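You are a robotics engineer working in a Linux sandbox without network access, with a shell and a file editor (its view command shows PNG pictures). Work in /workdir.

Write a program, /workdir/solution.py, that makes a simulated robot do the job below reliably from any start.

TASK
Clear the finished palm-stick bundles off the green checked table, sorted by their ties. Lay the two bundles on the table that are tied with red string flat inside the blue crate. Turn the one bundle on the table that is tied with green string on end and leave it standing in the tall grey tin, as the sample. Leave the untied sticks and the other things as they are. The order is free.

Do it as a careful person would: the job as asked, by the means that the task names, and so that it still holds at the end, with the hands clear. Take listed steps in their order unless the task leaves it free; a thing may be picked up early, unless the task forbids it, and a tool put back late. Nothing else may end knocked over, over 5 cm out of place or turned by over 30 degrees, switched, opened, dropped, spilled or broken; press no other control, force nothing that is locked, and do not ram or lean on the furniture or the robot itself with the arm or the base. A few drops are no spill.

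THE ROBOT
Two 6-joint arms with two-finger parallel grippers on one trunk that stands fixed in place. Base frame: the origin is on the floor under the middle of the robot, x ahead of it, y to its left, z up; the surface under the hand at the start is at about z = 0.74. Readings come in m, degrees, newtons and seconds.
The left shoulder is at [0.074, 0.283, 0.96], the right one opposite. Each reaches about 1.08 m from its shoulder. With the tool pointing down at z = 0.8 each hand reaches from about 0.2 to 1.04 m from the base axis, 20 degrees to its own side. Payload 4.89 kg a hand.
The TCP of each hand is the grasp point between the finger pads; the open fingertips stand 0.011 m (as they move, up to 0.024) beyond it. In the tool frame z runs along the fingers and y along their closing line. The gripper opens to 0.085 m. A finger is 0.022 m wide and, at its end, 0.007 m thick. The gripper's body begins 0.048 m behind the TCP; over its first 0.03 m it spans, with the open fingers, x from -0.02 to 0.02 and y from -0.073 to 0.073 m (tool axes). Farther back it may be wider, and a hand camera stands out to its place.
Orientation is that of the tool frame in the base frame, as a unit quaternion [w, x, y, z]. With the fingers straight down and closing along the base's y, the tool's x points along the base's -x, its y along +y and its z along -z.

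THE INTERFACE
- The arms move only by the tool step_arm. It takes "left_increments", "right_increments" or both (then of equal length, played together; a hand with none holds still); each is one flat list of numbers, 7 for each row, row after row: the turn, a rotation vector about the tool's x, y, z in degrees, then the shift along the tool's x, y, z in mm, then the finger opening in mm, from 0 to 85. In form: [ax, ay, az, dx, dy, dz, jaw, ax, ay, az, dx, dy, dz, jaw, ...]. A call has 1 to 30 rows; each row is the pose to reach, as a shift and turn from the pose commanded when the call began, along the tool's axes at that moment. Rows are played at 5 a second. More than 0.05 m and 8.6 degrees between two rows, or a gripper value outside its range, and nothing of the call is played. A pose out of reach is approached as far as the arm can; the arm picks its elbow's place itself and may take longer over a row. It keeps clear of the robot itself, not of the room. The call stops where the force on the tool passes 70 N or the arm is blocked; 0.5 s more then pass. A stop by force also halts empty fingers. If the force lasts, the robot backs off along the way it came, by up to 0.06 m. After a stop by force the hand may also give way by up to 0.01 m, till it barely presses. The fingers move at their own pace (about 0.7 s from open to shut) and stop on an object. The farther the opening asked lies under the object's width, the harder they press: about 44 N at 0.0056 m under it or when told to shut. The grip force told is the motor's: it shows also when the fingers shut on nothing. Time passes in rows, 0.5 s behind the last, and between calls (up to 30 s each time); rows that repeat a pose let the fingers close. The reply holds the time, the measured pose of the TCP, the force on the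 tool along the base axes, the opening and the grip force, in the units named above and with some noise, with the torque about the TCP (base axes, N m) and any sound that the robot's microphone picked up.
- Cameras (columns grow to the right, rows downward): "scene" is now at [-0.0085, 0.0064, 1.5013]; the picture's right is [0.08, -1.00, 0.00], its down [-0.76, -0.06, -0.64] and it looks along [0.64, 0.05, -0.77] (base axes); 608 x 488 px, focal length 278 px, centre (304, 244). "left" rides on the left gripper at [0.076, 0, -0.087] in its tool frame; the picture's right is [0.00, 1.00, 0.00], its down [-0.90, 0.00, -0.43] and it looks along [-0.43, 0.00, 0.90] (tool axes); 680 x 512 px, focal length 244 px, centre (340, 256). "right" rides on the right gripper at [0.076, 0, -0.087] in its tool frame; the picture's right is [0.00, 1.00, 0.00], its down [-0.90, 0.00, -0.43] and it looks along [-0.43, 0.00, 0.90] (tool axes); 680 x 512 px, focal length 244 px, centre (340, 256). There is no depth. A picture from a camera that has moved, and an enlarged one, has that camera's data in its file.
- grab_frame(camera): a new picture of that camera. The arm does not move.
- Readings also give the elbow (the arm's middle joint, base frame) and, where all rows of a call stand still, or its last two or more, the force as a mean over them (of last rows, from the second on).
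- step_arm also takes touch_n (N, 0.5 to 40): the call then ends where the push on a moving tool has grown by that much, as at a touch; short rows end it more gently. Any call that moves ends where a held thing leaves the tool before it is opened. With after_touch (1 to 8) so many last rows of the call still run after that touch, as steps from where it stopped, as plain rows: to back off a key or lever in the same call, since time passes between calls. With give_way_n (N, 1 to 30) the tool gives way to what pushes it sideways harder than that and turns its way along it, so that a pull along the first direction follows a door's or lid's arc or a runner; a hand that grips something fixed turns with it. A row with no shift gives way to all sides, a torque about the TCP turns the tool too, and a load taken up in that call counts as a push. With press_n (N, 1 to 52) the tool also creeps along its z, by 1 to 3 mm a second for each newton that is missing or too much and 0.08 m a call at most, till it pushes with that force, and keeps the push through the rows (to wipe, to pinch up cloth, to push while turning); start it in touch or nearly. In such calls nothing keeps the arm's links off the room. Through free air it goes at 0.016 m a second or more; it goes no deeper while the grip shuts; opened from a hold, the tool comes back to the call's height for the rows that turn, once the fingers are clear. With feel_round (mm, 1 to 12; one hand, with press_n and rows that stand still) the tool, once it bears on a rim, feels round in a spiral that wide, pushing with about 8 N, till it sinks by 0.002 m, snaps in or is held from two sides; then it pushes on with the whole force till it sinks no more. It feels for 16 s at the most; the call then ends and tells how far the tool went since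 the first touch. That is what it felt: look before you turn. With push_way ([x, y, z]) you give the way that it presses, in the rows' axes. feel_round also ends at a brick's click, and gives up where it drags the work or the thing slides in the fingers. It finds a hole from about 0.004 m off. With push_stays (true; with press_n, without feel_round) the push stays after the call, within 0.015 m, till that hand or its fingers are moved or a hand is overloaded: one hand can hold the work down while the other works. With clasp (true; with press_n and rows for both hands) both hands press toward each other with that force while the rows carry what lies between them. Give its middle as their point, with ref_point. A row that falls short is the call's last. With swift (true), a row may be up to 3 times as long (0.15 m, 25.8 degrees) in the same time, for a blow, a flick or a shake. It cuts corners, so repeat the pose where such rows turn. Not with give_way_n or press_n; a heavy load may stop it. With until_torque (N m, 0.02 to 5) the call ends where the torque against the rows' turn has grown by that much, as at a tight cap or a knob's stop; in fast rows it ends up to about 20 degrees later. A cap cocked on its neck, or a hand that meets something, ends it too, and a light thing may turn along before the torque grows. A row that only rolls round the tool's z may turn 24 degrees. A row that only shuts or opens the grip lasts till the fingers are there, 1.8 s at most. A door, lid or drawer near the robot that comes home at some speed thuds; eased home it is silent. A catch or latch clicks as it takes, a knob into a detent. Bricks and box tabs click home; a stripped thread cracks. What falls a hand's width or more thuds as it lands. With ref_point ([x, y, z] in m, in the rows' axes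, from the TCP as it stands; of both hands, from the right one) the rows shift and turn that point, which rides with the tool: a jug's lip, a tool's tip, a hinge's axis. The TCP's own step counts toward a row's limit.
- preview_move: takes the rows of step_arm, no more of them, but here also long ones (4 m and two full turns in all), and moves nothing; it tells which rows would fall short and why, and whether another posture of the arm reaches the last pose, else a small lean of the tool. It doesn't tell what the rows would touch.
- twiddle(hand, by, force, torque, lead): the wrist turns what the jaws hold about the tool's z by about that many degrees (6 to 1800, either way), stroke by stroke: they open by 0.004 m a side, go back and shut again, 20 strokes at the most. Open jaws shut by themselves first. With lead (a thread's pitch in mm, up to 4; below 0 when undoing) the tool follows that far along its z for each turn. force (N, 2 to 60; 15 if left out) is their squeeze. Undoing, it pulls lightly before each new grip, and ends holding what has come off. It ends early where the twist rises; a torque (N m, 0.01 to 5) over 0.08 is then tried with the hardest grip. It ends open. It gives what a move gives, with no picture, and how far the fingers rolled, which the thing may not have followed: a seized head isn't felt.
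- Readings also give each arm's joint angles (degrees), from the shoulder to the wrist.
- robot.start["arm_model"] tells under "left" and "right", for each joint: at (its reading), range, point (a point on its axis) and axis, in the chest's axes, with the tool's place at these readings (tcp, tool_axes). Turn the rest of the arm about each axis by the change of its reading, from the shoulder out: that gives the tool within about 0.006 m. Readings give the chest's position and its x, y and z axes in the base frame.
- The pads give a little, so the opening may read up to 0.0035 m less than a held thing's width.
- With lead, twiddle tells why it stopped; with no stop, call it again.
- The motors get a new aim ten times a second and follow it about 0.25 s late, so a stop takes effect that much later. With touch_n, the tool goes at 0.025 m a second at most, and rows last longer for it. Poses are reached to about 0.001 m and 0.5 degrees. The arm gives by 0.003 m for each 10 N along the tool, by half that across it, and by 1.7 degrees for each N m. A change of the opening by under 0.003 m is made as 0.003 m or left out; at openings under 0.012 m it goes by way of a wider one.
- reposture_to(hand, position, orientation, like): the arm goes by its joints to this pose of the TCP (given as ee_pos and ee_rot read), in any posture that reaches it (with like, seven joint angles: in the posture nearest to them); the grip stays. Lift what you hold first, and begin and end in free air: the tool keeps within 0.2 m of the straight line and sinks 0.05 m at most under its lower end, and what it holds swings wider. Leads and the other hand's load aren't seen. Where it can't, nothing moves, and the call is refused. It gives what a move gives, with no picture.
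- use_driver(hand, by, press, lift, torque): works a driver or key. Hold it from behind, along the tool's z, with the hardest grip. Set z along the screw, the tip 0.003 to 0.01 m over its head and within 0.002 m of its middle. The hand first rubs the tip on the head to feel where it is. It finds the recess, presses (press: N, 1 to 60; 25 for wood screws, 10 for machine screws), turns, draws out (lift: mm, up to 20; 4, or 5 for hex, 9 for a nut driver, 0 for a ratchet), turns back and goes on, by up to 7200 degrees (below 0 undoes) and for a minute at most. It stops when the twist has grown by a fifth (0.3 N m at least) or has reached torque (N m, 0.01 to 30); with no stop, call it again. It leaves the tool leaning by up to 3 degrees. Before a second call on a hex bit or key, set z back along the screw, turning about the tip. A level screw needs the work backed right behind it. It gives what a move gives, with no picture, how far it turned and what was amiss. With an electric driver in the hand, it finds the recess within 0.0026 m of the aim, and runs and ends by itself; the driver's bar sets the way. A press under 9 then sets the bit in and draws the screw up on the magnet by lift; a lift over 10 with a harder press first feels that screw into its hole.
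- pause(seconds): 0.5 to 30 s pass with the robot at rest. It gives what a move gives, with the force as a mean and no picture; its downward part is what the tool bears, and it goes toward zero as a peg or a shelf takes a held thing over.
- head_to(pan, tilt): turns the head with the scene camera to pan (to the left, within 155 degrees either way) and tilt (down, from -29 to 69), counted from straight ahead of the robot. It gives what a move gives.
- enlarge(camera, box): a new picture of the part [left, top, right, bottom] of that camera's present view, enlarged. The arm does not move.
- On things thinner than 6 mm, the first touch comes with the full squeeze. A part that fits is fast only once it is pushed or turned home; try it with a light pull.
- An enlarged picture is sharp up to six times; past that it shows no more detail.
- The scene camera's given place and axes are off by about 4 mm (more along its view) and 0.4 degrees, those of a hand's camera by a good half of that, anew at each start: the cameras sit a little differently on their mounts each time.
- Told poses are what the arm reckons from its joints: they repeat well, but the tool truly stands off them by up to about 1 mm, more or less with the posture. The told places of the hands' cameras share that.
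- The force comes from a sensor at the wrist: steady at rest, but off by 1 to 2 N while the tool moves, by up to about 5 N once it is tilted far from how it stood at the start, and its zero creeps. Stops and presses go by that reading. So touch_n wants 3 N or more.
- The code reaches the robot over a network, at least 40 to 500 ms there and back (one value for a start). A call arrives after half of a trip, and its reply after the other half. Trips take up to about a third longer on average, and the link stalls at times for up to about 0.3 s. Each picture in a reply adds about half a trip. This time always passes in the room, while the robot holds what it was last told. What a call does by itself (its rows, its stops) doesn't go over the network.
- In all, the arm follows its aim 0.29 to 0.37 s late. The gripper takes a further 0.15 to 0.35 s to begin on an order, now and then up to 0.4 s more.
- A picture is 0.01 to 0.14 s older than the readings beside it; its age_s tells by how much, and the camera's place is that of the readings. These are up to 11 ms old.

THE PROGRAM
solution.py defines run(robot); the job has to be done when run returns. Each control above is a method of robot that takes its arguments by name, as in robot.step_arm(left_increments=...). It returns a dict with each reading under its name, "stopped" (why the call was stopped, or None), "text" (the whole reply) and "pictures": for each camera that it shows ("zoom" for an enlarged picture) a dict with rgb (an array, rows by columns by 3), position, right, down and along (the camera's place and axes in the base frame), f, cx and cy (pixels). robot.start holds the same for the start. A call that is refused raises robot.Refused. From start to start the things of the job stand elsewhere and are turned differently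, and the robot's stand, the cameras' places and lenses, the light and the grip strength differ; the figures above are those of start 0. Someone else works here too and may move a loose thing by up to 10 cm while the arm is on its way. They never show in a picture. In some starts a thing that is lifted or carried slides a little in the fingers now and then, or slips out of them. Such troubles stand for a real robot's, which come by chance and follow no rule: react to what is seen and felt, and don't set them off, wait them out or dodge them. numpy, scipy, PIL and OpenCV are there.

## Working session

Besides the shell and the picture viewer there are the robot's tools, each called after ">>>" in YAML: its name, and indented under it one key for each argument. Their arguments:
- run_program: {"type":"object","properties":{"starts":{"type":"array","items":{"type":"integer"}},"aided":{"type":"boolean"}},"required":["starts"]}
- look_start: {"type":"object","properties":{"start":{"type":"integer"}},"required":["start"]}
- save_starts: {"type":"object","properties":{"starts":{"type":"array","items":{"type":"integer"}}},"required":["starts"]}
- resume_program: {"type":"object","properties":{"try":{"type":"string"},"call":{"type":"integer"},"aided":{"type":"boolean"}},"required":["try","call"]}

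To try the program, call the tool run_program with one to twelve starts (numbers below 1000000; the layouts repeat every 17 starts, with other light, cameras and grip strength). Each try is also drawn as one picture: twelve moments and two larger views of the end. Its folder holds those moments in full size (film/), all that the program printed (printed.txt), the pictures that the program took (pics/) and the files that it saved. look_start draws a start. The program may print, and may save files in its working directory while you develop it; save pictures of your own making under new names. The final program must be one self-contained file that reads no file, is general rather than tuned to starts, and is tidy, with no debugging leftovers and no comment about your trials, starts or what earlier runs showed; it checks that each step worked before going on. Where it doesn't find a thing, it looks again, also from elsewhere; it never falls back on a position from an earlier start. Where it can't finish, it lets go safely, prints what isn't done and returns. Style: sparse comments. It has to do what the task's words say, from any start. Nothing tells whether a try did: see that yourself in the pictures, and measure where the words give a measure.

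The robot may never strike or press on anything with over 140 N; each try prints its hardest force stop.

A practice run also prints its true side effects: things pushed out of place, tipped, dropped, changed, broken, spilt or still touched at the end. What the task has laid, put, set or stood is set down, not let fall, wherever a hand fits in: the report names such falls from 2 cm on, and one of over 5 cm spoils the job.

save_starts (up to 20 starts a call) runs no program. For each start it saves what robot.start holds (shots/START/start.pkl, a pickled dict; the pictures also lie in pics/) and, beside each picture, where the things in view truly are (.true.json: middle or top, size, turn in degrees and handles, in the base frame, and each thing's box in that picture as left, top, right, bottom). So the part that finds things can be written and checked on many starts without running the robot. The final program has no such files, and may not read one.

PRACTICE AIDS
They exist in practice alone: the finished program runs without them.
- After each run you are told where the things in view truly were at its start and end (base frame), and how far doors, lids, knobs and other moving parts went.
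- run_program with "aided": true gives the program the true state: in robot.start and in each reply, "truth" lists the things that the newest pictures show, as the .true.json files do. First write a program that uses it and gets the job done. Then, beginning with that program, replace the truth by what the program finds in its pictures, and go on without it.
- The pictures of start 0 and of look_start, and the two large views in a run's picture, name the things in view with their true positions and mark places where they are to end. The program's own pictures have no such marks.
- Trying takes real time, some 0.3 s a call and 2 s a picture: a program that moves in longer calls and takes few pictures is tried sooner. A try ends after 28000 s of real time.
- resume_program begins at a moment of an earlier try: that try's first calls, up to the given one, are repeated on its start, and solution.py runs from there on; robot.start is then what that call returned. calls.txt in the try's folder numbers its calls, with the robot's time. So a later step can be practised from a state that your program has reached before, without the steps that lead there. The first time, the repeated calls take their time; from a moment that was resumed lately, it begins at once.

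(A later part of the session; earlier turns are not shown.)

```bash
cd /workdir; cat dev/build.sh; wc -l dev/p1_vision.py dev/p2_motion.py dev/p3_job.py; cat dev/p3_job.py
```

```text
#!/bin/bash
# usage: build.sh [hook files...]
cd /workdir; cat dev/p1_vision.py dev/p2_motion.py dev/p3_job.py > dev/core.py; cat dev/core.py "$@" > solution.py; python3 -m pyflakes solution.py 2>/dev/null; python3 -c "import ast;ast.parse(open('solution.py').read())"
  349 dev/p1_vision.py
  165 dev/p2_motion.py
  427 dev/p3_job.py
  941 total


# ---------------------------------------------------------------- the job

SURVEY = np.array([[0.42, -0.03, 1.28, 0, 0, 0], [0.56, -0.03, 1.28, 0, 0, 0],
                   [0.72, 0.02, 1.22, 0, 0, -16], [0.70, 0.20, 1.25, 0, 0, -20]])
SECOND_SURVEY = np.array([[0.50, 0.22, 1.30, 0, 0, 0], [0.78, 0.12, 1.12, 0, 0, -20],
                          [0.60, -0.12, 1.25, -30, 0, -10], [0.38, 0.05, 1.25, 0, 0, 12]])
WATCH = np.array([[0.64, -0.30, 1.25, -90, 0, 58], [0.86, -0.26, 1.22, -90, 0, 58], [0.78, -0.28, 1.27, -90, 0, 58]])
TURNING_PLACE = (0.74, 0.17)
CARRY_HEIGHT = CRATE_RIM + 0.06
OVER_TIN = TIN_RIM + 0.06
UPENDING = [np.array([*TURNING_PLACE, CARRY_HEIGHT + 0.04, -50, 0, 10]), upright(TURNING_PLACE, OVER_TIN, -152)]
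CLEAR = np.array([0.55, 0.08, 1.25, -50, 0, 10])
SLOT, HOVER = 0.055, 0.07
LEAST_GAP, AMPLE_GAP = 0.004, 0.02
SPINE = np.linspace(0.02, 0.445, 12)


class Job:
    def __init__(self, robot):
        self.robot = robot
        self.left, self.right = Hand(robot, "left"), Hand(robot, "right")
        self.arm = Arm(robot.start["arm_model"]["left"], np.array(robot.start["chest position"]))
        self.cloth = {}
        self.crate = self.tin = self.grip = self.held = self.watcher = None
        self.wall = np.inf
        self.bundles, self.free_places, self.laid = [], [], []
        self.watch_bias = np.zeros(2)
        self.standing = self.width_was_off = False

    # ---- looking

    def look(self, camera, box=None):
        if box is None:
            picture = self.robot.grab_frame(camera=camera)["pictures"][camera]
        else:
            picture = self.robot.enlarge(camera=camera, box=box)["pictures"]["zoom"]
        return View(picture, camera != "scene", self.cloth.get(camera))

    def look_over_table(self, poses):
        views = []
        for pose in poses:
            if self.clearance([pose, pose], 0.085) > LEAST_GAP and self.left.reaches([pose]):
                self.left.go(pose)
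                views.append(self.look("left", [80, 0, 600, 392]))
        return views

    def survey(self):
        views, self.left.jaw = [], 85.0
        for poses in (SURVEY, SECOND_SURVEY):
            views += self.look_over_table(poses)
            if not views:
                raise Setback("the hand cannot get to a place to look from")
            self.cloth.setdefault("left", np.median([view.cloth for view in views], 0))
            self.wall = min(self.wall, find_wall(views))
            self.crate, self.tin = find_crate(views), find_tin(views)
            self.standing = self.tin is not None and tin_is_filled(views, self.tin)
            self.bundles = find_bundles(views, ["red"] if self.standing else WANTED, self.crate, self.wall)
            all_seen = len(self.bundles) + self.standing == sum(WANTED.values())
            if all_seen and self.crate is not None and self.tin is not None:
                break
        if not self.free_places:
            self.free_places = [b.pose for b in self.bundles if not self.over_crate(b)]

    def of_colour(self, colour):
        return [b for b in self.bundles if b.colour == colour]

    def over_crate(self, bundle):
        return self.crate is not None and (abs(in_frame(along(bundle.pose, SPINE), self.crate)) < CRATE_HALF).all(1).any()

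    def flat_in_crate(self, bundle):
        ends = along(bundle.pose, [0.02, LENGTH - 0.02])
        return (self.crate is not None and (abs(in_frame(ends, self.crate)) < CRATE_HALF - CRATE_WALL).all()
                and ends[:, 2].max() < CRATE_FLOOR + HALF_THICK + 0.028)

    def was_laid(self, bundle):
        return self.flat_in_crate(bundle) and any(
            np.linalg.norm(bundle.pose[:2] - self.crate[:2] - offset) < 0.04 for offset in self.laid)

    def watch_tin(self):
        """An enlarged view from the right hand of the tin and the air above it, and where it shows the tin."""
        for pose in [None, *WATCH]:
            if pose is not None:
                self.right.go(pose)
                self.watcher = self.look("right")
            u, v = self.watcher.project(np.array([*self.tin, TIN_RIM + 0.04]))
            left, top = int(np.clip(u - 110, 0, 460)), int(np.clip(v - 83, 0, 346))
            view = self.look("right", [left, top, left + 220, top + 166])
            view.position[:2] += self.watch_bias
            tin = find_tin([view], self.tin, least=0.35)
            if tin is not None:
                return view, tin
        raise Setback("the tin is not in sight")

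    def tin_has_moved(self, tin):
        moved = np.linalg.norm(tin - self.tin) > 0.012
        if moved:
            self.tin = tin
        return moved

    def match_cameras(self):
        """Makes the right camera agree with the survey on where the tin is."""
        _, tin = self.watch_tin()
        if np.linalg.norm(self.tin - tin + self.watch_bias) < 0.025:
            self.watch_bias += self.tin - tin

    def crate_has_moved(self, views):
        crate = find_crate(views, self.crate, least=0.3)
        if crate is None:
            raise Setback("the crate is not in sight")
        moved = np.linalg.norm((crate - self.crate)[:2]) > 0.015 or abs(crate[2] - self.crate[2]) > 3
        if moved:
            self.crate = crate
        return moved

    def regard_grip(self, view):
        """Updates the grip by where the view shows the held bundle's tie."""
        turns = grid(np.arange(-5, 5.1, 0.5), [0.0], np.arange(-20, 20.1, 0.5))
        grips = [replace(self.grip, turn=self.grip.turn @ turn) for turn in axes(np.hstack([0 * turns, turns]))]
        ties = along(np.array([grip.bundle(self.left.pose) for grip in grips]), TIE_AT)[:, 0]
        misses = view.tie_misses(ties, self.held.colour)
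        if misses is not None:
            self.grip = grips[np.argmin((misses / 0.005) ** 2 + np.sum((turns / [2, 1, 4]) ** 2, 1))]

    # ---- planning

    def room(self, points, with_tin=True):
        """Distance of points from the furniture, the crate's walls and the tin."""
        gaps = self.wall - points[..., 1]
        if self.crate is not None:
            beyond = abs(in_frame(points, self.crate)) - CRATE_HALF + CRATE_WALL / 2
            from_wall = abs(outside(beyond[..., 0], beyond[..., 1])) - CRATE_WALL / 2
            gaps = np.minimum(gaps, outside(from_wall, points[..., 2] - CRATE_RIM))
        if self.tin is not None and with_tin:
            radius, top = (0.11, TIN_FLOOR + LENGTH) if self.standing else (TIN_RADIUS, TIN_RIM)
            from_tin = np.linalg.norm(points[..., :2] - self.tin, axis=-1) - radius
            gaps = np.minimum(gaps, outside(from_tin, points[..., 2] - top))
        return gaps

    def clearance(self, keys, jaw, grip=None, neighbours=()):
        """The least gap between the arm, with what it holds, and the things around it."""
        path = between(keys)
        centres, radii, easy = self.arm.spheres(path, jaw)
        if not easy[easy.argmax():].all():
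            return -1.0
        gaps = [self.room(centres) - radii, (centres[..., 2] - radii - TABLE)[:, :-4]]
        for other in neighbours:
            apart = np.linalg.norm(centres[:, -8:, None] - along(other.pose, SPINE), axis=-1)
            gaps.append(apart - radii[-8:, None] - half_width(SPINE))
        if grip is not None:
            spine = grip.spine(path, SPINE)
            on_end = spine[:, -1, 2] - spine[:, 0, 2] > 0.4
            gaps += [self.room(spine[chosen], with_tin) - half_width(SPINE)
                     for chosen, with_tin in ((on_end, False), (~on_end, True)) if chosen.any()]
        return min(gap.min() for gap in gaps)

    def laying_routes(self, start, places):
        for place in places:
            above = np.array([*place[:2], CARRY_HEIGHT, *place[3:]])
            yield [above, place]
            yield [np.array([*TURNING_PLACE, CARRY_HEIGHT + 0.05, *start[3:]]),
                   np.array([*TURNING_PLACE, CARRY_HEIGHT + 0.05, *place[3:]]), above, place]

    def crate_routes(self, start, slots):
        across = np.array([np.cos(np.radians(self.crate[2])), np.sin(np.radians(self.crate[2]))])
        return self.laying_routes(start, [
            np.array([*(self.crate[:2] + slot * across), CRATE_FLOOR + HALF_THICK, self.crate[2] + turn, 0, 0])
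            for slot in slots for turn in (-90, 90)])

    def table_routes(self, start, bundle):
        taken = [along(b.pose, SPINE) for b in self.bundles if b is not bundle]
        return self.laying_routes(start, [
            place for place in sorted(self.free_places, key=lambda p: abs(p[1] - TURNING_PLACE[1]))
            if all(np.linalg.norm(along(place, SPINE)[:, None] - other, axis=-1).min() > 0.09 for other in taken)])

    def tin_routes(self, start):
        for yaw in (-135, -127, -143, -151):
            seating = [upright(self.tin, OVER_TIN, yaw), seated(self.tin, yaw)]
            yield seating if start[5] > 60 else UPENDING + seating

    def best_route(self, grip, start, routes, approach=()):
        """The first route of bundle poses with ample room, else the roomiest; and its least gap."""
        best = (0.0, None)
        for route in routes(start):
            keys = [grip.hand(pose) for pose in [start, *route]]
            gap = self.clearance(keys, grip.opening + 0.02, grip)
            if gap > best[0] and self.left.reaches([*approach, *keys]):
                best = (gap, route)
                if gap >= AMPLE_GAP:
                    break
        return best

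    def lifted(self, pose):
        height = max(CARRY_HEIGHT + LENGTH / 2 * abs(np.sin(np.radians(pose[5]))), pose[2] + 0.04)
        return raised(pose, height - pose[2])

    def plan_pick(self, bundle, routes, for_tin=False):
        """A grip and a finger opening from which one of the routes can be run, or None."""
        tilts, flips, place = ((22, 15, 8), (0,), 0.255) if for_tin else ((15, 8, 22, 0, -8, -16, -25), (0, 180), 0.247)
        options = [(0.001 * k + 0.1 * abs(shift) + 0.00002 * flip + 0.3 * (0.085 - jaw), tilt, flip, place + shift, jaw)
                   for (k, tilt), flip, shift, jaw in product(
                       enumerate(tilts), flips, (0, 0.015, -0.015, 0.035) + (() if for_tin else (-0.04, 0.06)), (0.085, 0.068))]
        neighbours = [b for b in self.bundles if b is not bundle]
        best, best_value, start = None, -1.0, self.lifted(bundle.pose)
        for cost, tilt, flip, at, jaw in sorted(options):
            if best_value >= AMPLE_GAP - cost:
                break
            grip = Grip(at, axes([0, 0, 0, 0, 0, tilt]) @ axes([0, 0, 0, flip, 0, 0]), 2 * half_width(at))
            approach = [grip.hand(start), grip.hand(bundle.pose)]
            gap = self.clearance([*approach, approach[0]], jaw, neighbours=neighbours)
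            if gap > LEAST_GAP and gap - cost > best_value:
                gap = min(gap, AMPLE_GAP, self.best_route(grip, start, routes, approach)[0])
                if gap > LEAST_GAP and gap - cost > best_value:
                    best, best_value = (grip, jaw), gap - cost
        return best

    def route(self, routes):
        _, route = self.best_route(self.grip, self.grip.bundle(self.left.pose), routes)
        if route is None:
            raise Setback("there is no clear way to carry the bundle")
        return route

    # ---- handling

    def check_held(self):
        """The bundle tapers, so the opening also tells how far it has slid."""
        if self.left.opening < 0.02:
            raise Setback("the bundle slipped out of the fingers")
        slide = (self.left.opening - self.grip.opening) / TAPER
        self.grip = replace(self.grip, at=self.grip.at + slide, opening=self.left.opening)

    def carry(self, poses, step=0.045):
        self.left.go(*[self.grip.hand(pose) for pose in poses], step=step)
        self.check_held()

    def lower(self, pose, force, step=0.01):
        """Lowers the bundle until it touches; returns how far above the pose it ended."""
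        aim = self.grip.hand(pose)
        self.left.feel(aim, force, step)
        self.check_held()
        return self.left.pose[2] - aim[2]

    def pick(self, bundle, grip, jaw):
        self.left.jaw = jaw * 1000
        self.left.go(grip.hand(self.lifted(bundle.pose)), grip.hand(raised(bundle.pose, HOVER)))
        view = self.look("left")
        seen = fit_in_plan([view], bundle)
        frame = axes(bundle.pose)
        aside = (seen.pose - bundle.pose)[:3] @ frame[:, 1]
        if bundle_evidence([view], seen.pose[None], bundle.colour)[0][0] < 0.35 or abs(aside) > 0.015:
            raise Setback("the bundle is no longer where it was seen")
        pose = np.array([*(bundle.pose[:3] + aside * frame[:, 1]), *seen.pose[3:]])
        self.left.go(grip.hand(raised(pose, HOVER - 0.015)))
        self.left.feel(grip.hand(pose), 5)
        if self.left.pose[2] - grip.hand(pose)[2] > 0.008:
            raise Setback("the fingers met something on the way down")
        self.left.set_jaw(0)
        tolerance, self.width_was_off = 0.02 if self.width_was_off else 0.003, False
        if abs(self.left.opening - grip.opening) > tolerance:
            self.width_was_off = True
            raise Setback("the fingers did not close on the bundle's middle")
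        self.grip, self.held = replace(grip, opening=self.left.opening), bundle
        self.carry([self.lifted(pose)], step=0.03)

    def let_go(self, opening):
        self.left.set_jaw(opening)
        self.grip = self.held = None

    def set_down(self, place):
        """Lowers the bundle to the place and lets go; lifts it again if it touches too early."""
        above = self.lower(raised(place, 0.02), 6) + 0.02
        for force in (4, 12):
            if 0.004 < above < 0.06:
                above = self.lower(raised(place, -0.012), force, 0.004) - 0.012
        if above > 0.015:
            self.carry([self.lifted(place)])
            return False
        self.let_go(self.left.opening + 0.022)
        self.left.go(raised(self.left.pose, self.lifted(place)[2] - place[2]))
        return True

    def lay_on_table(self):
        bundle = self.held
        route = self.route(lambda start: self.table_routes(start, bundle))
        self.carry(route[:-1])
        if not self.set_down(route[-1]):
            raise Setback("the place on the table is not free")

    def lay_in_crate(self, slots):
        for _ in range(4):
            route = self.route(lambda start: self.crate_routes(start, slots))
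            self.carry(route[:-1])
            if self.crate_has_moved([self.look("left"), self.look("scene")]):
                continue
            self.carry(route[-2:-1])
            if self.set_down(route[-1]):
                self.laid.append(route[-1][:2] - self.crate[:2])
                return
        raise Setback("the bundle would not go into the crate")

    def seat_in_tin(self, offset):
        """One try at lowering the upright bundle to the tin's floor; returns whether it got there."""
        self.carry(self.route(self.tin_routes)[:-1])
        view, tin = self.watch_tin()
        self.regard_grip(view)
        if self.tin_has_moved(tin):
            return False
        place, yaw = self.tin + offset, self.route(self.tin_routes)[-1][3]
        self.carry([upright(place, OVER_TIN, yaw)])
        if self.lower(upright(place, TIN_RIM - 0.04, yaw), 4) < 0.01 and not self.tin_has_moved(self.watch_tin()[1]):
            self.lower(upright(place, TIN_FLOOR + 0.05, yaw), 6)
            self.lower(raised(seated(place, yaw), 0.025), 6)
            if self.lower(raised(seated(place, yaw), -0.025), 4, 0.004) < 0.045:
                return True
            self.carry([upright(place, TIN_FLOOR + 0.07, yaw)], step=0.02)
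        self.carry([upright(place, OVER_TIN, yaw)])
        return False

    def stand_in_tin(self):
        if not any(self.seat_in_tin(offset) for offset in ((0, 0), (0, 0), (0, 0.018), (0, -0.018), (0, 0))):
            raise Setback("the bundle would not go into the tin")
        self.let_go(0.085)
        self.standing = True
        self.withdraw()

    def withdraw(self):
        """Takes the open hand out of the way: back along the fingers if it lies level, else up."""
        pose = self.left.pose
        if pose[5] > 54:
            back = np.r_[axes(pose)[:, 2], 0, 0, 0]
            self.left.follow([pose + 0.07 * back], step=0.025)
            self.left.go(np.array([*(pose + 0.17 * back)[:3], -135, 0, 50]), CLEAR)
        elif pose[2] < CARRY_HEIGHT:
            self.left.go(raised(pose, CARRY_HEIGHT - pose[2]))

    def recover(self):
        """Gets the hand empty and clear after a setback."""
        self.left.wait(1.0)
        if self.grip is not None and self.left.opening > 0.02:
            pose = self.grip.bundle(self.left.pose)
            if pose[5] > 60:
                self.carry([raised(pose, max(OVER_TIN + LENGTH / 2 - pose[2], 0)), *UPENDING[::-1]])
            elif pose[2] < CARRY_HEIGHT:
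                self.carry([self.lifted(pose)])
            self.lay_on_table()
        elif self.left.jaw == 0:
            self.let_go(0.075)
        self.withdraw()

    def give_up(self):
        """Lowers whatever is still held until it rests on something, and lets go."""
        if self.grip is not None:
            pose = self.left.pose
            self.left.feel(raised(pose, TABLE + HALF_THICK - pose[2]), 4)
            self.let_go(0.085)
        self.withdraw()

    # ---- the order of work

    def free_slots(self, bundle):
        others = [in_frame(along(b.pose, SPINE), self.crate) for b in self.bundles if b is not bundle and self.over_crate(b)]
        return [slot for slot in np.array([-1, 1, -1.35, 1.35]) * SLOT
                if all(abs(other[:, 0] - slot).min() > 0.08 for other in others)]

    def move_next(self):
        """Moves one bundle on towards its place; returns False if there is none that can be moved."""
        reds = [b for b in self.of_colour("red") if self.crate is not None and not self.was_laid(b)]
        for bundle in sorted(reds, key=lambda b: (not self.over_crate(b), -round(b.pose[2], 2), b.pose[1])):
            slots = self.free_slots(bundle)
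            plan = self.plan_pick(bundle, lambda start: self.crate_routes(start, slots))
            if plan:
                self.pick(bundle, *plan)
                self.lay_in_crate(slots)
                return True
        for bundle in self.of_colour("green") if self.tin is not None else []:
            plan = self.plan_pick(bundle, self.tin_routes, for_tin=True)
            if plan:
                self.match_cameras()
                self.pick(bundle, *plan)
                self.stand_in_tin()
                return True
            plan = self.plan_pick(bundle, lambda start: self.table_routes(start, bundle))
            if plan:
                self.pick(bundle, *plan)
                self.lay_on_table()
                return True
        return False

    def undone(self):
        missing = WANTED["red"] - sum(self.flat_in_crate(b) for b in self.of_colour("red"))
        return ([f"{missing} red-tied bundle(s) not flat in the crate"] if missing else []) + (
            [] if self.standing else ["the green-tied bundle not standing in the tin"])

    def get_ready(self):
        self.robot.head_to(pan=0, tilt=55)
        self.right.go(WATCH[-1])
        self.watcher = self.look("right")
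        self.cloth["right"] = self.watcher.cloth

    def work(self):
        troubled = False
        for _ in range(16):
            try:
                if troubled:
                    self.recover()
                if self.watcher is None:
                    self.get_ready()
                troubled = False
                self.survey()
                if not self.move_next():
                    return
            except (Setback, self.robot.Refused) as trouble:
                print("Setback:", trouble)
                troubled = True
        try:
            self.give_up()
            self.survey()
        except (Setback, self.robot.Refused) as trouble:
            print("Setback:", trouble)


def run(robot):
    job = Job(robot)
    job.work()
    undone = job.undone()
    print("Not done: " + "; ".join(undone) if undone else "Done: red ties in the crate, green tie in the tin.")
```

```bash
cd /workdir; cat dev/p2_motion.py
```

```text
# ---------------------------------------------------------------- moving

DOWN = np.diag([-1.0, 1.0, -1.0])
PINCH_HEIGHT = 0.009


class Setback(Exception):
    """A step did not work out, and the scene needs a fresh look."""


def as_pose(position, frame):
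    yaw, roll, pitch = Rotation.from_matrix(frame).as_euler("ZXY", degrees=True)
    return np.array([*position, wrap(yaw, -200), roll, pitch])


def between(keys, step=0.045, turn=7.0):
    """Poses through the key poses, starting and stopping gently at each."""
    path = []
    for a, b in zip(keys, keys[1:]):
        count = int(np.pi / 2 * max(np.linalg.norm((b - a)[:3]) / step, np.linalg.norm((b - a)[3:]) / turn)) + 1
        share = (1 - np.cos(np.pi * np.arange(1, count + 1) / count)) / 2
        path.extend(a + share[:, None] * (b - a))


class Hand:
    def __init__(self, robot, side):
        self.robot, self.side, self.reading, self.jaw = robot, side, robot.start, 85.0

    @property
    def pose(self):
        w, x, y, z = self.reading[self.side + "_ee_rot"]
        return as_pose(self.reading[self.side + "_ee_pos"], Rotation.from_quat([x, y, z, w]).as_matrix() @ DOWN)

    @property
    def opening(self):
        return self.reading[self.side + "_opening"]

    def rows(self, poses):
        start = self.pose
        tool = axes(start) @ DOWN
        turns = Rotation.from_matrix(tool.T @ axes(poses) @ DOWN).as_rotvec(degrees=True)
        rows = np.column_stack([turns, (poses[:, :3] - start[:3]) @ tool * 1000, np.full(len(poses), self.jaw)])
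        return {self.side + "_increments": rows.ravel().tolist()}

    def play(self, poses, **options):
        self.reading = self.robot.step_arm(**self.rows(poses), **options)
        return self.reading["stopped"]

    def reaches(self, keys):
        corners = [self.pose, *keys]
        count = min(30 // len(keys), 6)
        path = np.vstack([np.linspace(a, b, count + 1)[1:] for a, b in zip(corners, corners[1:])])
        return "every row is in reach" in self.robot.preview_move(**self.rows(path))["text"]

    def follow(self, keys, step=0.045, **options):
        """Goes through the key poses; returns why it was stopped, or None."""
        path = between([self.pose, *keys], step)
        for part in np.array_split(path, -(-len(path) // 28)):
            stopped = self.play(np.vstack([part, part[-1]]), **options)
            if stopped:
                return stopped
        return None

    def go(self, *keys, step=0.045):
        stopped = self.follow(keys, step)
        if stopped:
            raise Setback(f"the {self.side} hand was stopped: {stopped}")
        if np.linalg.norm(self.pose[:3] - keys[-1][:3]) > 0.015:
            raise Setback(f"the {self.side} hand fell short of its aim")

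    def feel(self, pose, force, step=0.01):
        """Moves until it touches something; returns whether it did."""
        return bool(self.follow([pose], step, touch_n=force))

    def set_jaw(self, opening):
        self.jaw = float(np.clip(opening * 1000, 0, 85))
        self.play(np.tile(self.pose, (5, 1)))

    def wait(self, seconds):
        self.reading = self.robot.pause(seconds=seconds)


class Arm:
    """The left arm's geometry: which hand poses it reaches, and the room that it takes up there."""

    def __init__(self, model, chest):
        point, tcp = np.array(model["point"]) + chest, np.array(model["tcp"]) + chest
        hinge = np.array(model["axis"][1])
        self.base = point[0]
        self.upper, self.fore = (np.linalg.norm(np.cross(point[j] - point[i], hinge)) for i, j in ((1, 3), (3, 4)))
        self.side, self.across = (point[0] - point[5]) @ hinge, (point[4] - point[5]) @ hinge
        self.link = abs((tcp - point[5]) @ model["axis"][5])
        self.tool = (tcp - point[5]) @ model["tool_axes"][2]

    def spheres(self, poses, jaw):
        """Centres and radii of spheres that cover the arm, the last two at the fingertips; and which poses are easy."""
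        frame, vertical = axes(poses) @ DOWN, np.array([0, 0, 1.0])
        pointing = frame[..., 2]
        wrist = poses[:, :3] - self.tool * pointing
        offset = (wrist - self.base)[:, :2]
        bearing = np.arctan2(offset[:, 1], offset[:, 0]) + np.arcsin(
            np.minimum(self.side / np.linalg.norm(offset, axis=1), 1))
        ahead = np.column_stack([np.cos(bearing), np.sin(bearing), 0 * bearing])
        hinge = np.cross(vertical, ahead)
        link = unit(np.cross(pointing, hinge))
        knuckle = wrist - self.link * link
        forearm_end = knuckle + self.across * hinge
        out, up = ((forearm_end - self.base) * ahead).sum(1), forearm_end[:, 2] - self.base[2]
        reach = np.hypot(out, up)
        twist = np.degrees(np.arccos(np.clip(-(link * frame[..., 0]).sum(1), -1, 1)))
        bend = np.degrees(np.arcsin(np.clip((pointing * hinge).sum(1), -1, 1)))
        easy = (reach < self.upper + self.fore - 0.008) & (out > 0.12) & (abs(bend) < 56) & (twist < 171)
        rise = np.arctan2(up, out) + np.arccos(
            np.clip((self.upper ** 2 + reach ** 2 - self.fore ** 2) / (2 * self.upper * reach), -1, 1))
        elbow = self.base + self.upper * (np.cos(rise)[:, None] * ahead + np.sin(rise)[:, None] * vertical)
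        parts = [(elbow + share * (forearm_end - elbow), radius)
                 for share, radius in ((0, 0.065), (0.3, 0.055), (0.55, 0.055), (0.8, 0.055), (1, 0.07))]
        parts += [((forearm_end + knuckle) / 2, 0.05), (knuckle - 0.02 * link, 0.055),
                  (wrist - 0.02 * pointing, 0.055), (wrist + 0.06 * pointing, 0.05)]
        finger = jaw / 2 + 0.004
        on_hand = [(0, 0, -0.11, 0.045), (0.076, 0, -0.087, 0.025), (0, 0.05, -0.065, 0.025), (0, -0.05, -0.065, 0.025),
                   (0, finger + 0.005, -0.03, 0.014), (0, -finger - 0.005, -0.03, 0.014),
                   (0, finger, 0.004, 0.008), (0, -finger, 0.004, 0.008)]
        parts += [(poses[:, :3] + frame @ np.array(sphere[:3]), sphere[3]) for sphere in on_hand]
        return np.stack([centre for centre, _ in parts], 1), np.array([radius for _, radius in parts]), easy


@dataclass(eq=False)
class Grip:
    """How a bundle sits in the hand: the distance from its butt, and its axes in the hand's."""
    at: float
    turn: np.ndarray
    opening: float

    def hand(self, bundle):
        frame = axes(bundle)
        return as_pose(bundle[:3] + frame @ [LENGTH / 2 - self.at, 0, PINCH_HEIGHT], frame @ self.turn.T)

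    def bundle(self, hand):
        frame = axes(hand) @ self.turn
        return as_pose(hand[:3] - frame @ [LENGTH / 2 - self.at, 0, PINCH_HEIGHT], frame)

    def spine(self, hands, s):
        local = np.column_stack([self.at - s, 0 * s, np.full(len(s), -PINCH_HEIGHT)]) @ self.turn.T
        return hands[:, None, :3] + local @ axes(hands).transpose(0, 2, 1)


def outside(flat, above):
    """Distance from an upright prism, given the distances from its outline and above its top."""
    return np.hypot(np.maximum(flat, 0), np.maximum(above, 0)) + np.minimum(np.maximum(flat, above), 0)


def upright(place, butt_height, yaw, lean=0.0):
    pose = np.array([*place, butt_height, yaw, 0, 90 + lean])
    pose[:3] -= axes(pose)[:, 0] * LENGTH / 2
    return pose


def seated(tin, yaw):
    """A bundle on the tin's floor with its flat side against the rim, so steep that the butt won't skid."""
    towards_hand = np.array([np.cos(np.radians(yaw)), np.sin(np.radians(yaw))])
    return upright(tin + 0.007 * towards_hand, TIN_FLOOR, yaw, 7.0)
```

```bash
cd /workdir; cat dev/p1_vision.py
```

```text
"""Lays the red-tied stick bundles in the crate and stands the green-tied one in the tin.

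The left hand does the work and most of the looking; the right hand's camera watches the tin.
A pose is [x, y, z, yaw, roll, pitch] in m and degrees. With all angles zero a bundle lies flat
with its tied end (the butt) ahead, and a hand points down with its camera towards the robot.
"""
from dataclasses import dataclass, replace
from itertools import product

import cv2
import numpy as np
from scipy.spatial.transform import Rotation

TABLE = 0.74
LENGTH, HALF_THICK = 0.483, 0.018
TIE_AT, TIE_HALF = 0.066, 0.017
TAPER = 0.125
CRATE_HALF = np.array([0.17, 0.29])
CRATE_WALL, CRATE_FLOOR, CRATE_RIM = 0.02, TABLE + 0.012, TABLE + 0.12
TIN_RADIUS, TIN_FLOOR, TIN_RIM = 0.05, TABLE + 0.007, TABLE + 0.19
WANTED = {"red": 2, "green": 1}


def axes(pose):
    angles = np.asarray(pose, float)[..., 3:]
    turns = Rotation.from_euler("ZXY", angles.reshape(-1, 3), degrees=True).as_matrix()
    return turns.reshape(angles.shape[:-1] + (3, 3))


def unit(v):
    return v / np.maximum(np.linalg.norm(v, axis=-1, keepdims=True), 1e-9)


def wrap(angle, low=-180.0):
    return (angle - low) % 360 + low


def raised(pose, height):
    return pose + np.array([0, 0, height, 0, 0, 0])


def along(pose, s):
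    """Points on a bundle's axis at distances s from its butt."""
    offsets = LENGTH / 2 - np.atleast_1d(s)
    return pose[..., None, :3] + offsets[:, None] * axes(pose)[..., None, :, 0]


def half_width(s):
    return np.maximum(0.0258 + TAPER / 2 * (s - LENGTH / 2), 0.015)


def in_frame(points, crate):
    """Plan coordinates of points, across and along the crate."""
    c, s = np.cos(np.radians(crate[2])), np.sin(np.radians(crate[2]))
    return (points[..., :2] - crate[:2]) @ np.array([[c, -s], [s, c]])


def grid(*ranges):
    return np.stack(np.meshgrid(*ranges, indexing="ij"), -1).reshape(-1, len(ranges))


def ramp(x, zero, one):
    return np.clip((x - zero) / (one - zero), 0, 1)


def climb(score, start, spread, rounds=12, count=120):
    """Cross-entropy search for the maximum of a vectorised score."""
    rng = np.random.default_rng(0)
    best, cover = np.array(start, float), np.diag(np.square(spread))
    for _ in range(rounds):
        trials = rng.multivariate_normal(best, cover, count, check_valid="ignore")
        trials[0] = best
        elite = trials[np.argsort(-score(trials))[:count // 8]]
        cover = 0.3 * cover + 0.7 * (elite - best).T @ (elite - best) / len(elite)
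        best = elite.mean(0)
    return best


# ---------------------------------------------------------------- seeing

class View:
    """A picture with its colours classed relative to those of the tablecloth."""

    def __init__(self, picture, on_hand=True, cloth=None):
        self.position = np.array(picture["position"], float)
        self.frame = np.array([picture["right"], picture["down"], picture["along"]], float)
        self.f, self.cx, self.cy = picture["f"], picture["cx"], picture["cy"]
        log = np.log(cv2.GaussianBlur(picture["rgb"].astype(np.float32), (0, 0), 0.8) + 4)
        self.light = log[..., 1]
        warm, cool = log[..., 0] - self.light, log[..., 2] - self.light
        self.open = np.ones_like(self.light)
        if on_hand:
            v, u = np.indices(self.light.shape)
            u, v = (u - self.cx) / self.f, (v - self.cy) / self.f
            self.open[(v > 0.1) & ((abs(u) > 0.33) | (v > 0.68))] = 0
        self.cloth = self.cloth_colour(warm, cool) if cloth is None else cloth
        warm, cool = warm - self.cloth[0], cool - self.cloth[1]
        lit = ramp(self.light, 2.6, 3.2)
        self.wood = ramp(warm, 0.12, 0.22) * ramp(cool, 0.02, -0.08) * lit
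        self.stick = self.wood * ramp(warm + cool, 0.55, 0.35)
        self.blue = ramp(cool, 0.12, 0.28) * ramp(cool - warm, 0.1, 0.25)
        self.tie = {"red": ramp(warm + cool, 0.22, 0.42) * ramp(warm, 0.3, 0.45) * lit,
                    "green": ramp(warm + cool, -0.15, -0.35) * ramp(warm, 0.25, 0.12) * lit}

    def cloth_colour(self, warm, cool):
        table = grid(np.arange(0.3, 1.05, 0.01), np.arange(-0.5, 0.45, 0.01), [TABLE])
        (a, b), seen = self.sample(table, warm, cool)
        colours, mode = np.column_stack([a, b])[seen > 0.9], np.array([-0.13, -0.06])
        for width in (0.12, 0.1, 0.07, 0.05, 0.04, 0.04):
            weight = np.exp(-0.5 * np.sum((colours - mode) ** 2, 1) / width ** 2)
            mode = (weight @ colours + mode) / (weight.sum() + 1)
        return mode

    def project(self, points):
        local = (points - self.position) @ self.frame.T
        depth = np.where(local[..., 2] > 0.01, local[..., 2], np.nan)
        return self.cx + self.f * local[..., 0] / depth, self.cy + self.f * local[..., 1] / depth

    def sample(self, points, *maps):
        """The maps' values where the points appear, and whether they are in open view."""
        shape = points.shape[:-1]
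        pixels = np.nan_to_num(np.stack(self.project(points.reshape(-1, 3)), -1) - 0.5, nan=-9.0)
        count = len(pixels)
        pixels = np.pad(np.clip(pixels, -9, 9999), ((0, 512 - count % 512), (0, 0)))
        pixels = pixels.astype(np.float32).reshape(-1, 512, 2)
        values = [cv2.remap(m.astype(np.float32, copy=False), pixels, None, cv2.INTER_LINEAR)
                  .ravel()[:count].reshape(shape) for m in (*maps, self.open)]
        return values[:-1], values[-1]

    def tie_misses(self, points, colour):
        """How far to the right of the nearest tie the points appear, in m; None if there is none."""
        scale = self.f / np.linalg.norm(points.mean(0) - self.position)
        spots = np.argwhere(self.tie[colour] * self.open > 0.5)[:, ::-1] / scale
        centre = expected = np.array(self.project(points.mean(0))) / scale
        for _ in range(15):
            weight = np.exp(-0.5 * np.sum((spots - centre) ** 2, 1) / 0.015 ** 2)
            centre = (weight @ spots + 1e-6 * centre) / (weight.sum() + 1e-6)
        if not (weight.sum() / scale ** 2 > 4e-5 and np.linalg.norm(centre - expected) < 0.07):
            return None
        return self.project(points)[0] / scale - centre[0]


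class Mean:
    """Mean of samples from several views; what is hardly in view counts for little."""

    def __init__(self, prior):
        self.total, self.count = 0.0, prior

    def add(self, values, seen):
        within = tuple(range(1, values.ndim))
        self.total = self.total + (values * seen).sum(within)
        self.count = self.count + seen.sum(within)

    @property
    def value(self):
        return self.total / self.count


def bundle_evidence(views, poses, colour, coarse=False):
    """How well each pose explains a tapering bundle's outline, and its tie."""
    s = np.linspace(0.11, 0.40, 5 if coarse else 14)
    gaps = np.array([0.009] if coarse else [0.0015, 0.004, 0.008])
    tie_s = np.array([0.009] if coarse else [0.003, 0.008, 0.014])
    tie_s = TIE_AT + np.concatenate([TIE_HALF - tie_s, tie_s - TIE_HALF, TIE_HALF + tie_s, -TIE_HALF - tie_s])
    frame, spine, knot = axes(poses), along(poses, s), along(poses, tie_s)
    butt, side, up = (frame[:, None, :, k] for k in range(3))
    inner, outer = Mean(0.3 * len(s) * len(gaps)), Mean(0.3 * len(s) * len(gaps))
    tied, bare = Mean(0.1 * len(tie_s)), Mean(0.1 * len(tie_s))
    for view in views:
        across = unit(np.cross(butt, view.position - poses[:, None, :3]))
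        edge = np.hypot(half_width(s) * (across * side).sum(-1), HALF_THICK * (across * up).sum(-1))
        for mean, sign in ((inner, -1), (outer, 1)):
            offsets = edge[..., None] + sign * gaps
            offsets = np.concatenate([offsets, -offsets], -1)
            (stick,), seen = view.sample(spine[:, :, None] + offsets[..., None] * across[:, :, None], view.stick)
            mean.add(stick, seen)
        facing = np.cross(across, butt)
        round_tie = np.stack([0.016 * (np.cos(a) * facing + np.sin(a) * across) for a in (-0.6, 0, 0.6)], 2)
        (tie,), seen = view.sample(knot[:, :, None] + round_tie, view.tie[colour])
        half = len(tie_s) // 2
        tied.add(tie[:, :half], seen[:, :half])
        bare.add(tie[:, half:], seen[:, half:])
    return inner.value - outer.value, tied.value - bare.value


def bundle_score(views, poses, colour, coarse=False):
    outline, tie = bundle_evidence(views, poses, colour, coarse)
    sunk = np.maximum(TABLE + HALF_THICK - 0.008 - along(poses, [0.03, 0.45])[..., 2].min(-1), 0)
    return outline + 0.5 * tie - 10 * sunk


@dataclass(eq=False)
class Bundle:
    colour: str
    pose: np.ndarray
    score: float = 0.0


def bundle_guesses(view, colour):
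    """Poses that fit one view, taking the bundle to lie flat on the table."""
    spots = grid(np.arange(0.1, 1.3, 0.01), np.arange(-0.7, 0.65, 0.01), [TABLE + 0.03])
    (tie,), seen = view.sample(spots, view.tie[colour])
    spots = spots[tie * seen > 0.6]
    yaws = np.arange(-180, 180, 3.0)
    heading = np.column_stack([np.cos(np.radians(yaws)), np.sin(np.radians(yaws)), 0 * yaws])
    (stick,), seen = view.sample(spots[:, None, None] - heading[:, None] * np.arange(0.04, 0.3, 0.05)[:, None], view.stick)
    spot, yaw = np.nonzero((stick * seen).mean(-1) > 0.45)
    poses = np.zeros((len(spot), 6))
    poses[:, :3] = spots[spot] - heading[yaw] * (LENGTH / 2 - TIE_AT)
    poses[:, 2], poses[:, 3] = TABLE + HALF_THICK, yaws[yaw]
    if not len(poses):
        return []
    outline, tie = bundle_evidence([view], poses, colour, coarse=True)
    guesses = []
    for k in np.argsort(-outline - 0.5 * tie)[:400]:
        if outline[k] > 0.3 and tie[k] > 0.15 and not any(same_place(poses[k], g) for g in guesses):
            guesses.append(poses[k])
    return guesses[:4]


def same_place(a, b, within=0.035):
    return np.linalg.norm(along(a, TIE_AT) - along(b, TIE_AT)) < within and abs(wrap(a[3] - b[3])) < 15


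def fit_in_space(views, seen_from, guess, colour):
    """Refines a flat guess, letting either end come nearer to the camera that it is from."""
    ends = along(guess, [TIE_AT, 0.36])
    rays = (seen_from - ends) / (seen_from - ends)[:, 2:]
    lifts = grid(np.arange(0, 0.19, 0.015), np.arange(0, 0.19, 0.015))
    tie, fan = ends[0] + lifts[:, :1] * rays[0], ends[1] + lifts[:, 1:] * rays[1]
    butt = unit(tie - fan)
    poses = np.column_stack([tie - butt * (LENGTH / 2 - TIE_AT), np.degrees(np.arctan2(butt[:, 1], butt[:, 0])),
                             0 * butt[:, 0], -np.degrees(np.arcsin(butt[:, 2]))])

    def score(trials):
        return bundle_score(views, trials, colour)

    start = poses[np.argmax(score(poses) - 0.2 * lifts.sum(1))]
    pose = climb(score, start, [0.008, 0.008, 0.008, 2, 0, 2])
    return Bundle(colour, pose, score(pose[None])[0])


def fit_in_plan(views, bundle, spread=0.005):
    pose = climb(lambda p: bundle_score(views, p, bundle.colour), bundle.pose, [spread, spread, 0, 1.5, 0, 0], 8)
    return replace(bundle, pose=pose)


def find_bundles(views, colours, crate, wall):
    found = []
    for colour in colours:
        fits = []
        for view in views:
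            for guess in bundle_guesses(view, colour):
                if not any(fit.score > 0.9 and same_place(guess, fit.pose) for fit in fits):
                    fits.append(fit_in_space(views, view.position, guess, colour))
        kept = []
        for fit in sorted(fits, key=lambda b: -b.score):
            outline, tie = bundle_evidence(views, fit.pose[None], colour)
            plausible = outline[0] > 0.35 and tie[0] > 0.25 and fit.pose[1] < wall - 0.09
            if plausible and not any(same_place(fit.pose, k.pose) for k in kept):
                kept.append(fit)
        found += [settled(views, bundle, crate) for bundle in kept[:WANTED[colour]]]
    return found


def settled(views, bundle, crate):
    """Puts a bundle that was measured close to the table or the crate's floor exactly on it."""
    inside = crate is not None and (abs(in_frame(bundle.pose, crate)) < CRATE_HALF).all()
    level = (CRATE_FLOOR if inside else TABLE) + HALF_THICK
    if along(bundle.pose, [TIE_AT, 0.36])[:, 2].max() > level + 0.016:
        return bundle
    flat = np.array([*bundle.pose[:2], level, bundle.pose[3], 0, 0])
    return fit_in_plan(views, replace(bundle, pose=flat))


def crate_score(views, crates, gaps):
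    """Blue inside the rim's outline less blue outside it, on the sides where the rim is the outline."""
    frame = axes(np.column_stack([0 * crates, crates[:, 2], 0 * crates[:, :2]]))
    centre = np.column_stack([crates[:, :2], np.full(len(crates), CRATE_RIM)])
    total = 0.0
    for k, sign in product((0, 1), (-1, 1)):
        out, run = sign * frame[:, :, k], frame[:, :, 1 - k]
        middle = centre + out * CRATE_HALF[k]
        line = middle[:, None] + run[:, None] * np.linspace(-0.88, 0.88, 7 * len(gaps))[:, None] * CRATE_HALF[1 - k]
        steps = out[:, None, None] * np.array(gaps)[:, None]
        contrast = Mean(2.0 * len(gaps))
        for view in views:
            (inner,), seen = view.sample(line[:, :, None] - steps, view.blue)
            (outer,), seen_too = view.sample(line[:, :, None] + steps, view.blue)
            outline = ((view.position - middle) * out).sum(-1) < 0.03
            contrast.add(inner - outer, seen * seen_too * outline[:, None, None])
        total = total + contrast.value / 4
    return total


def find_crate(views, near=None, least=0.45):
    """The crate as [x, y, yaw], with its long sides along its y, or None."""
    if near is None:
        crates = grid(np.arange(0.25, 0.95, 0.03), np.arange(-0.4, 0.4, 0.03), np.arange(-90, 90, 7.5))
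    else:
        crates = near + grid(np.arange(-0.12, 0.13, 0.015), np.arange(-0.12, 0.13, 0.015), np.arange(-30, 31, 5))
    crate = crates[np.argmax(crate_score(views, crates, [0.022]))]
    crate = climb(lambda c: crate_score(views, c, [0.003, 0.008, 0.016]), crate, [0.015, 0.015, 3])
    crate = climb(lambda c: crate_score(views, c, [0.0015, 0.004]), crate, [0.003, 0.003, 0.5], 6)
    return crate if crate_score(views, crate[None], [0.005, 0.008])[0] > least else None


def tin_score(views, centres, gap):
    """How much darker it is just inside a tin's rim than just outside, all the way round."""
    angles = np.radians(np.arange(0, 360, 12))
    ring = np.column_stack([np.cos(angles), np.sin(angles), 0 * angles])
    mouth = np.column_stack([centres, np.full(len(centres), TIN_RIM)])[:, None]
    contrast = Mean(3.0)
    for view in views:
        (inner,), seen = view.sample(mouth + ring * (TIN_RADIUS - 0.002 - gap), view.light)
        (outer,), seen_too = view.sample(mouth + ring * (TIN_RADIUS - 0.002 + gap), view.light)
        contrast.add(np.clip((outer - inner) / 0.6, -0.5, 1), seen * seen_too)
    return contrast.value


def find_tin(views, near=None, least=0.55):
    if near is None:
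        centres = grid(np.arange(0.3, 1.2, 0.006), np.arange(-0.3, 0.62, 0.006))
    else:
        centres = near + grid(np.arange(-0.14, 0.141, 0.004), np.arange(-0.14, 0.141, 0.004))
    centre = centres[np.argmax(tin_score(views, centres, 0.007))]
    centre = climb(lambda c: tin_score(views, c, 0.002) + tin_score(views, c, 0.005), centre, [0.004, 0.004], 6)
    return centre if tin_score(views, centre[None], 0.006)[0] > least else None


def tin_is_filled(views, tin):
    mouth = grid(np.arange(-0.04, 0.041, 0.004), np.arange(-0.04, 0.041, 0.004), [0.0])
    mouth = mouth[np.linalg.norm(mouth, axis=1) < 0.04] + [*tin, TIN_RIM]
    sticks = Mean(20.0)
    for view in views:
        (stick,), seen = view.sample(mouth[None], view.stick)
        sticks.add(stick, seen)
    return sticks.value[0] > 0.35


def find_wall(views):
    """The y at which wooden furniture begins to the left of the table."""
    xs, ys = np.arange(0.3, 0.85, 0.01), np.arange(0.3, 0.9, 0.005)
    edges = []
    for view in views:
        (wood,), seen = view.sample(grid(xs, ys, [TABLE]).reshape(len(xs), len(ys), 3), view.wood)
        runs = np.lib.stride_tricks.sliding_window_view(wood * seen > 0.9, 20, axis=1).all(-1)
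        edges += [ys[row.argmax()] for row in runs if row.any()]
    return np.percentile(edges, 75) + 0.02 if len(edges) > 10 else np.inf
```

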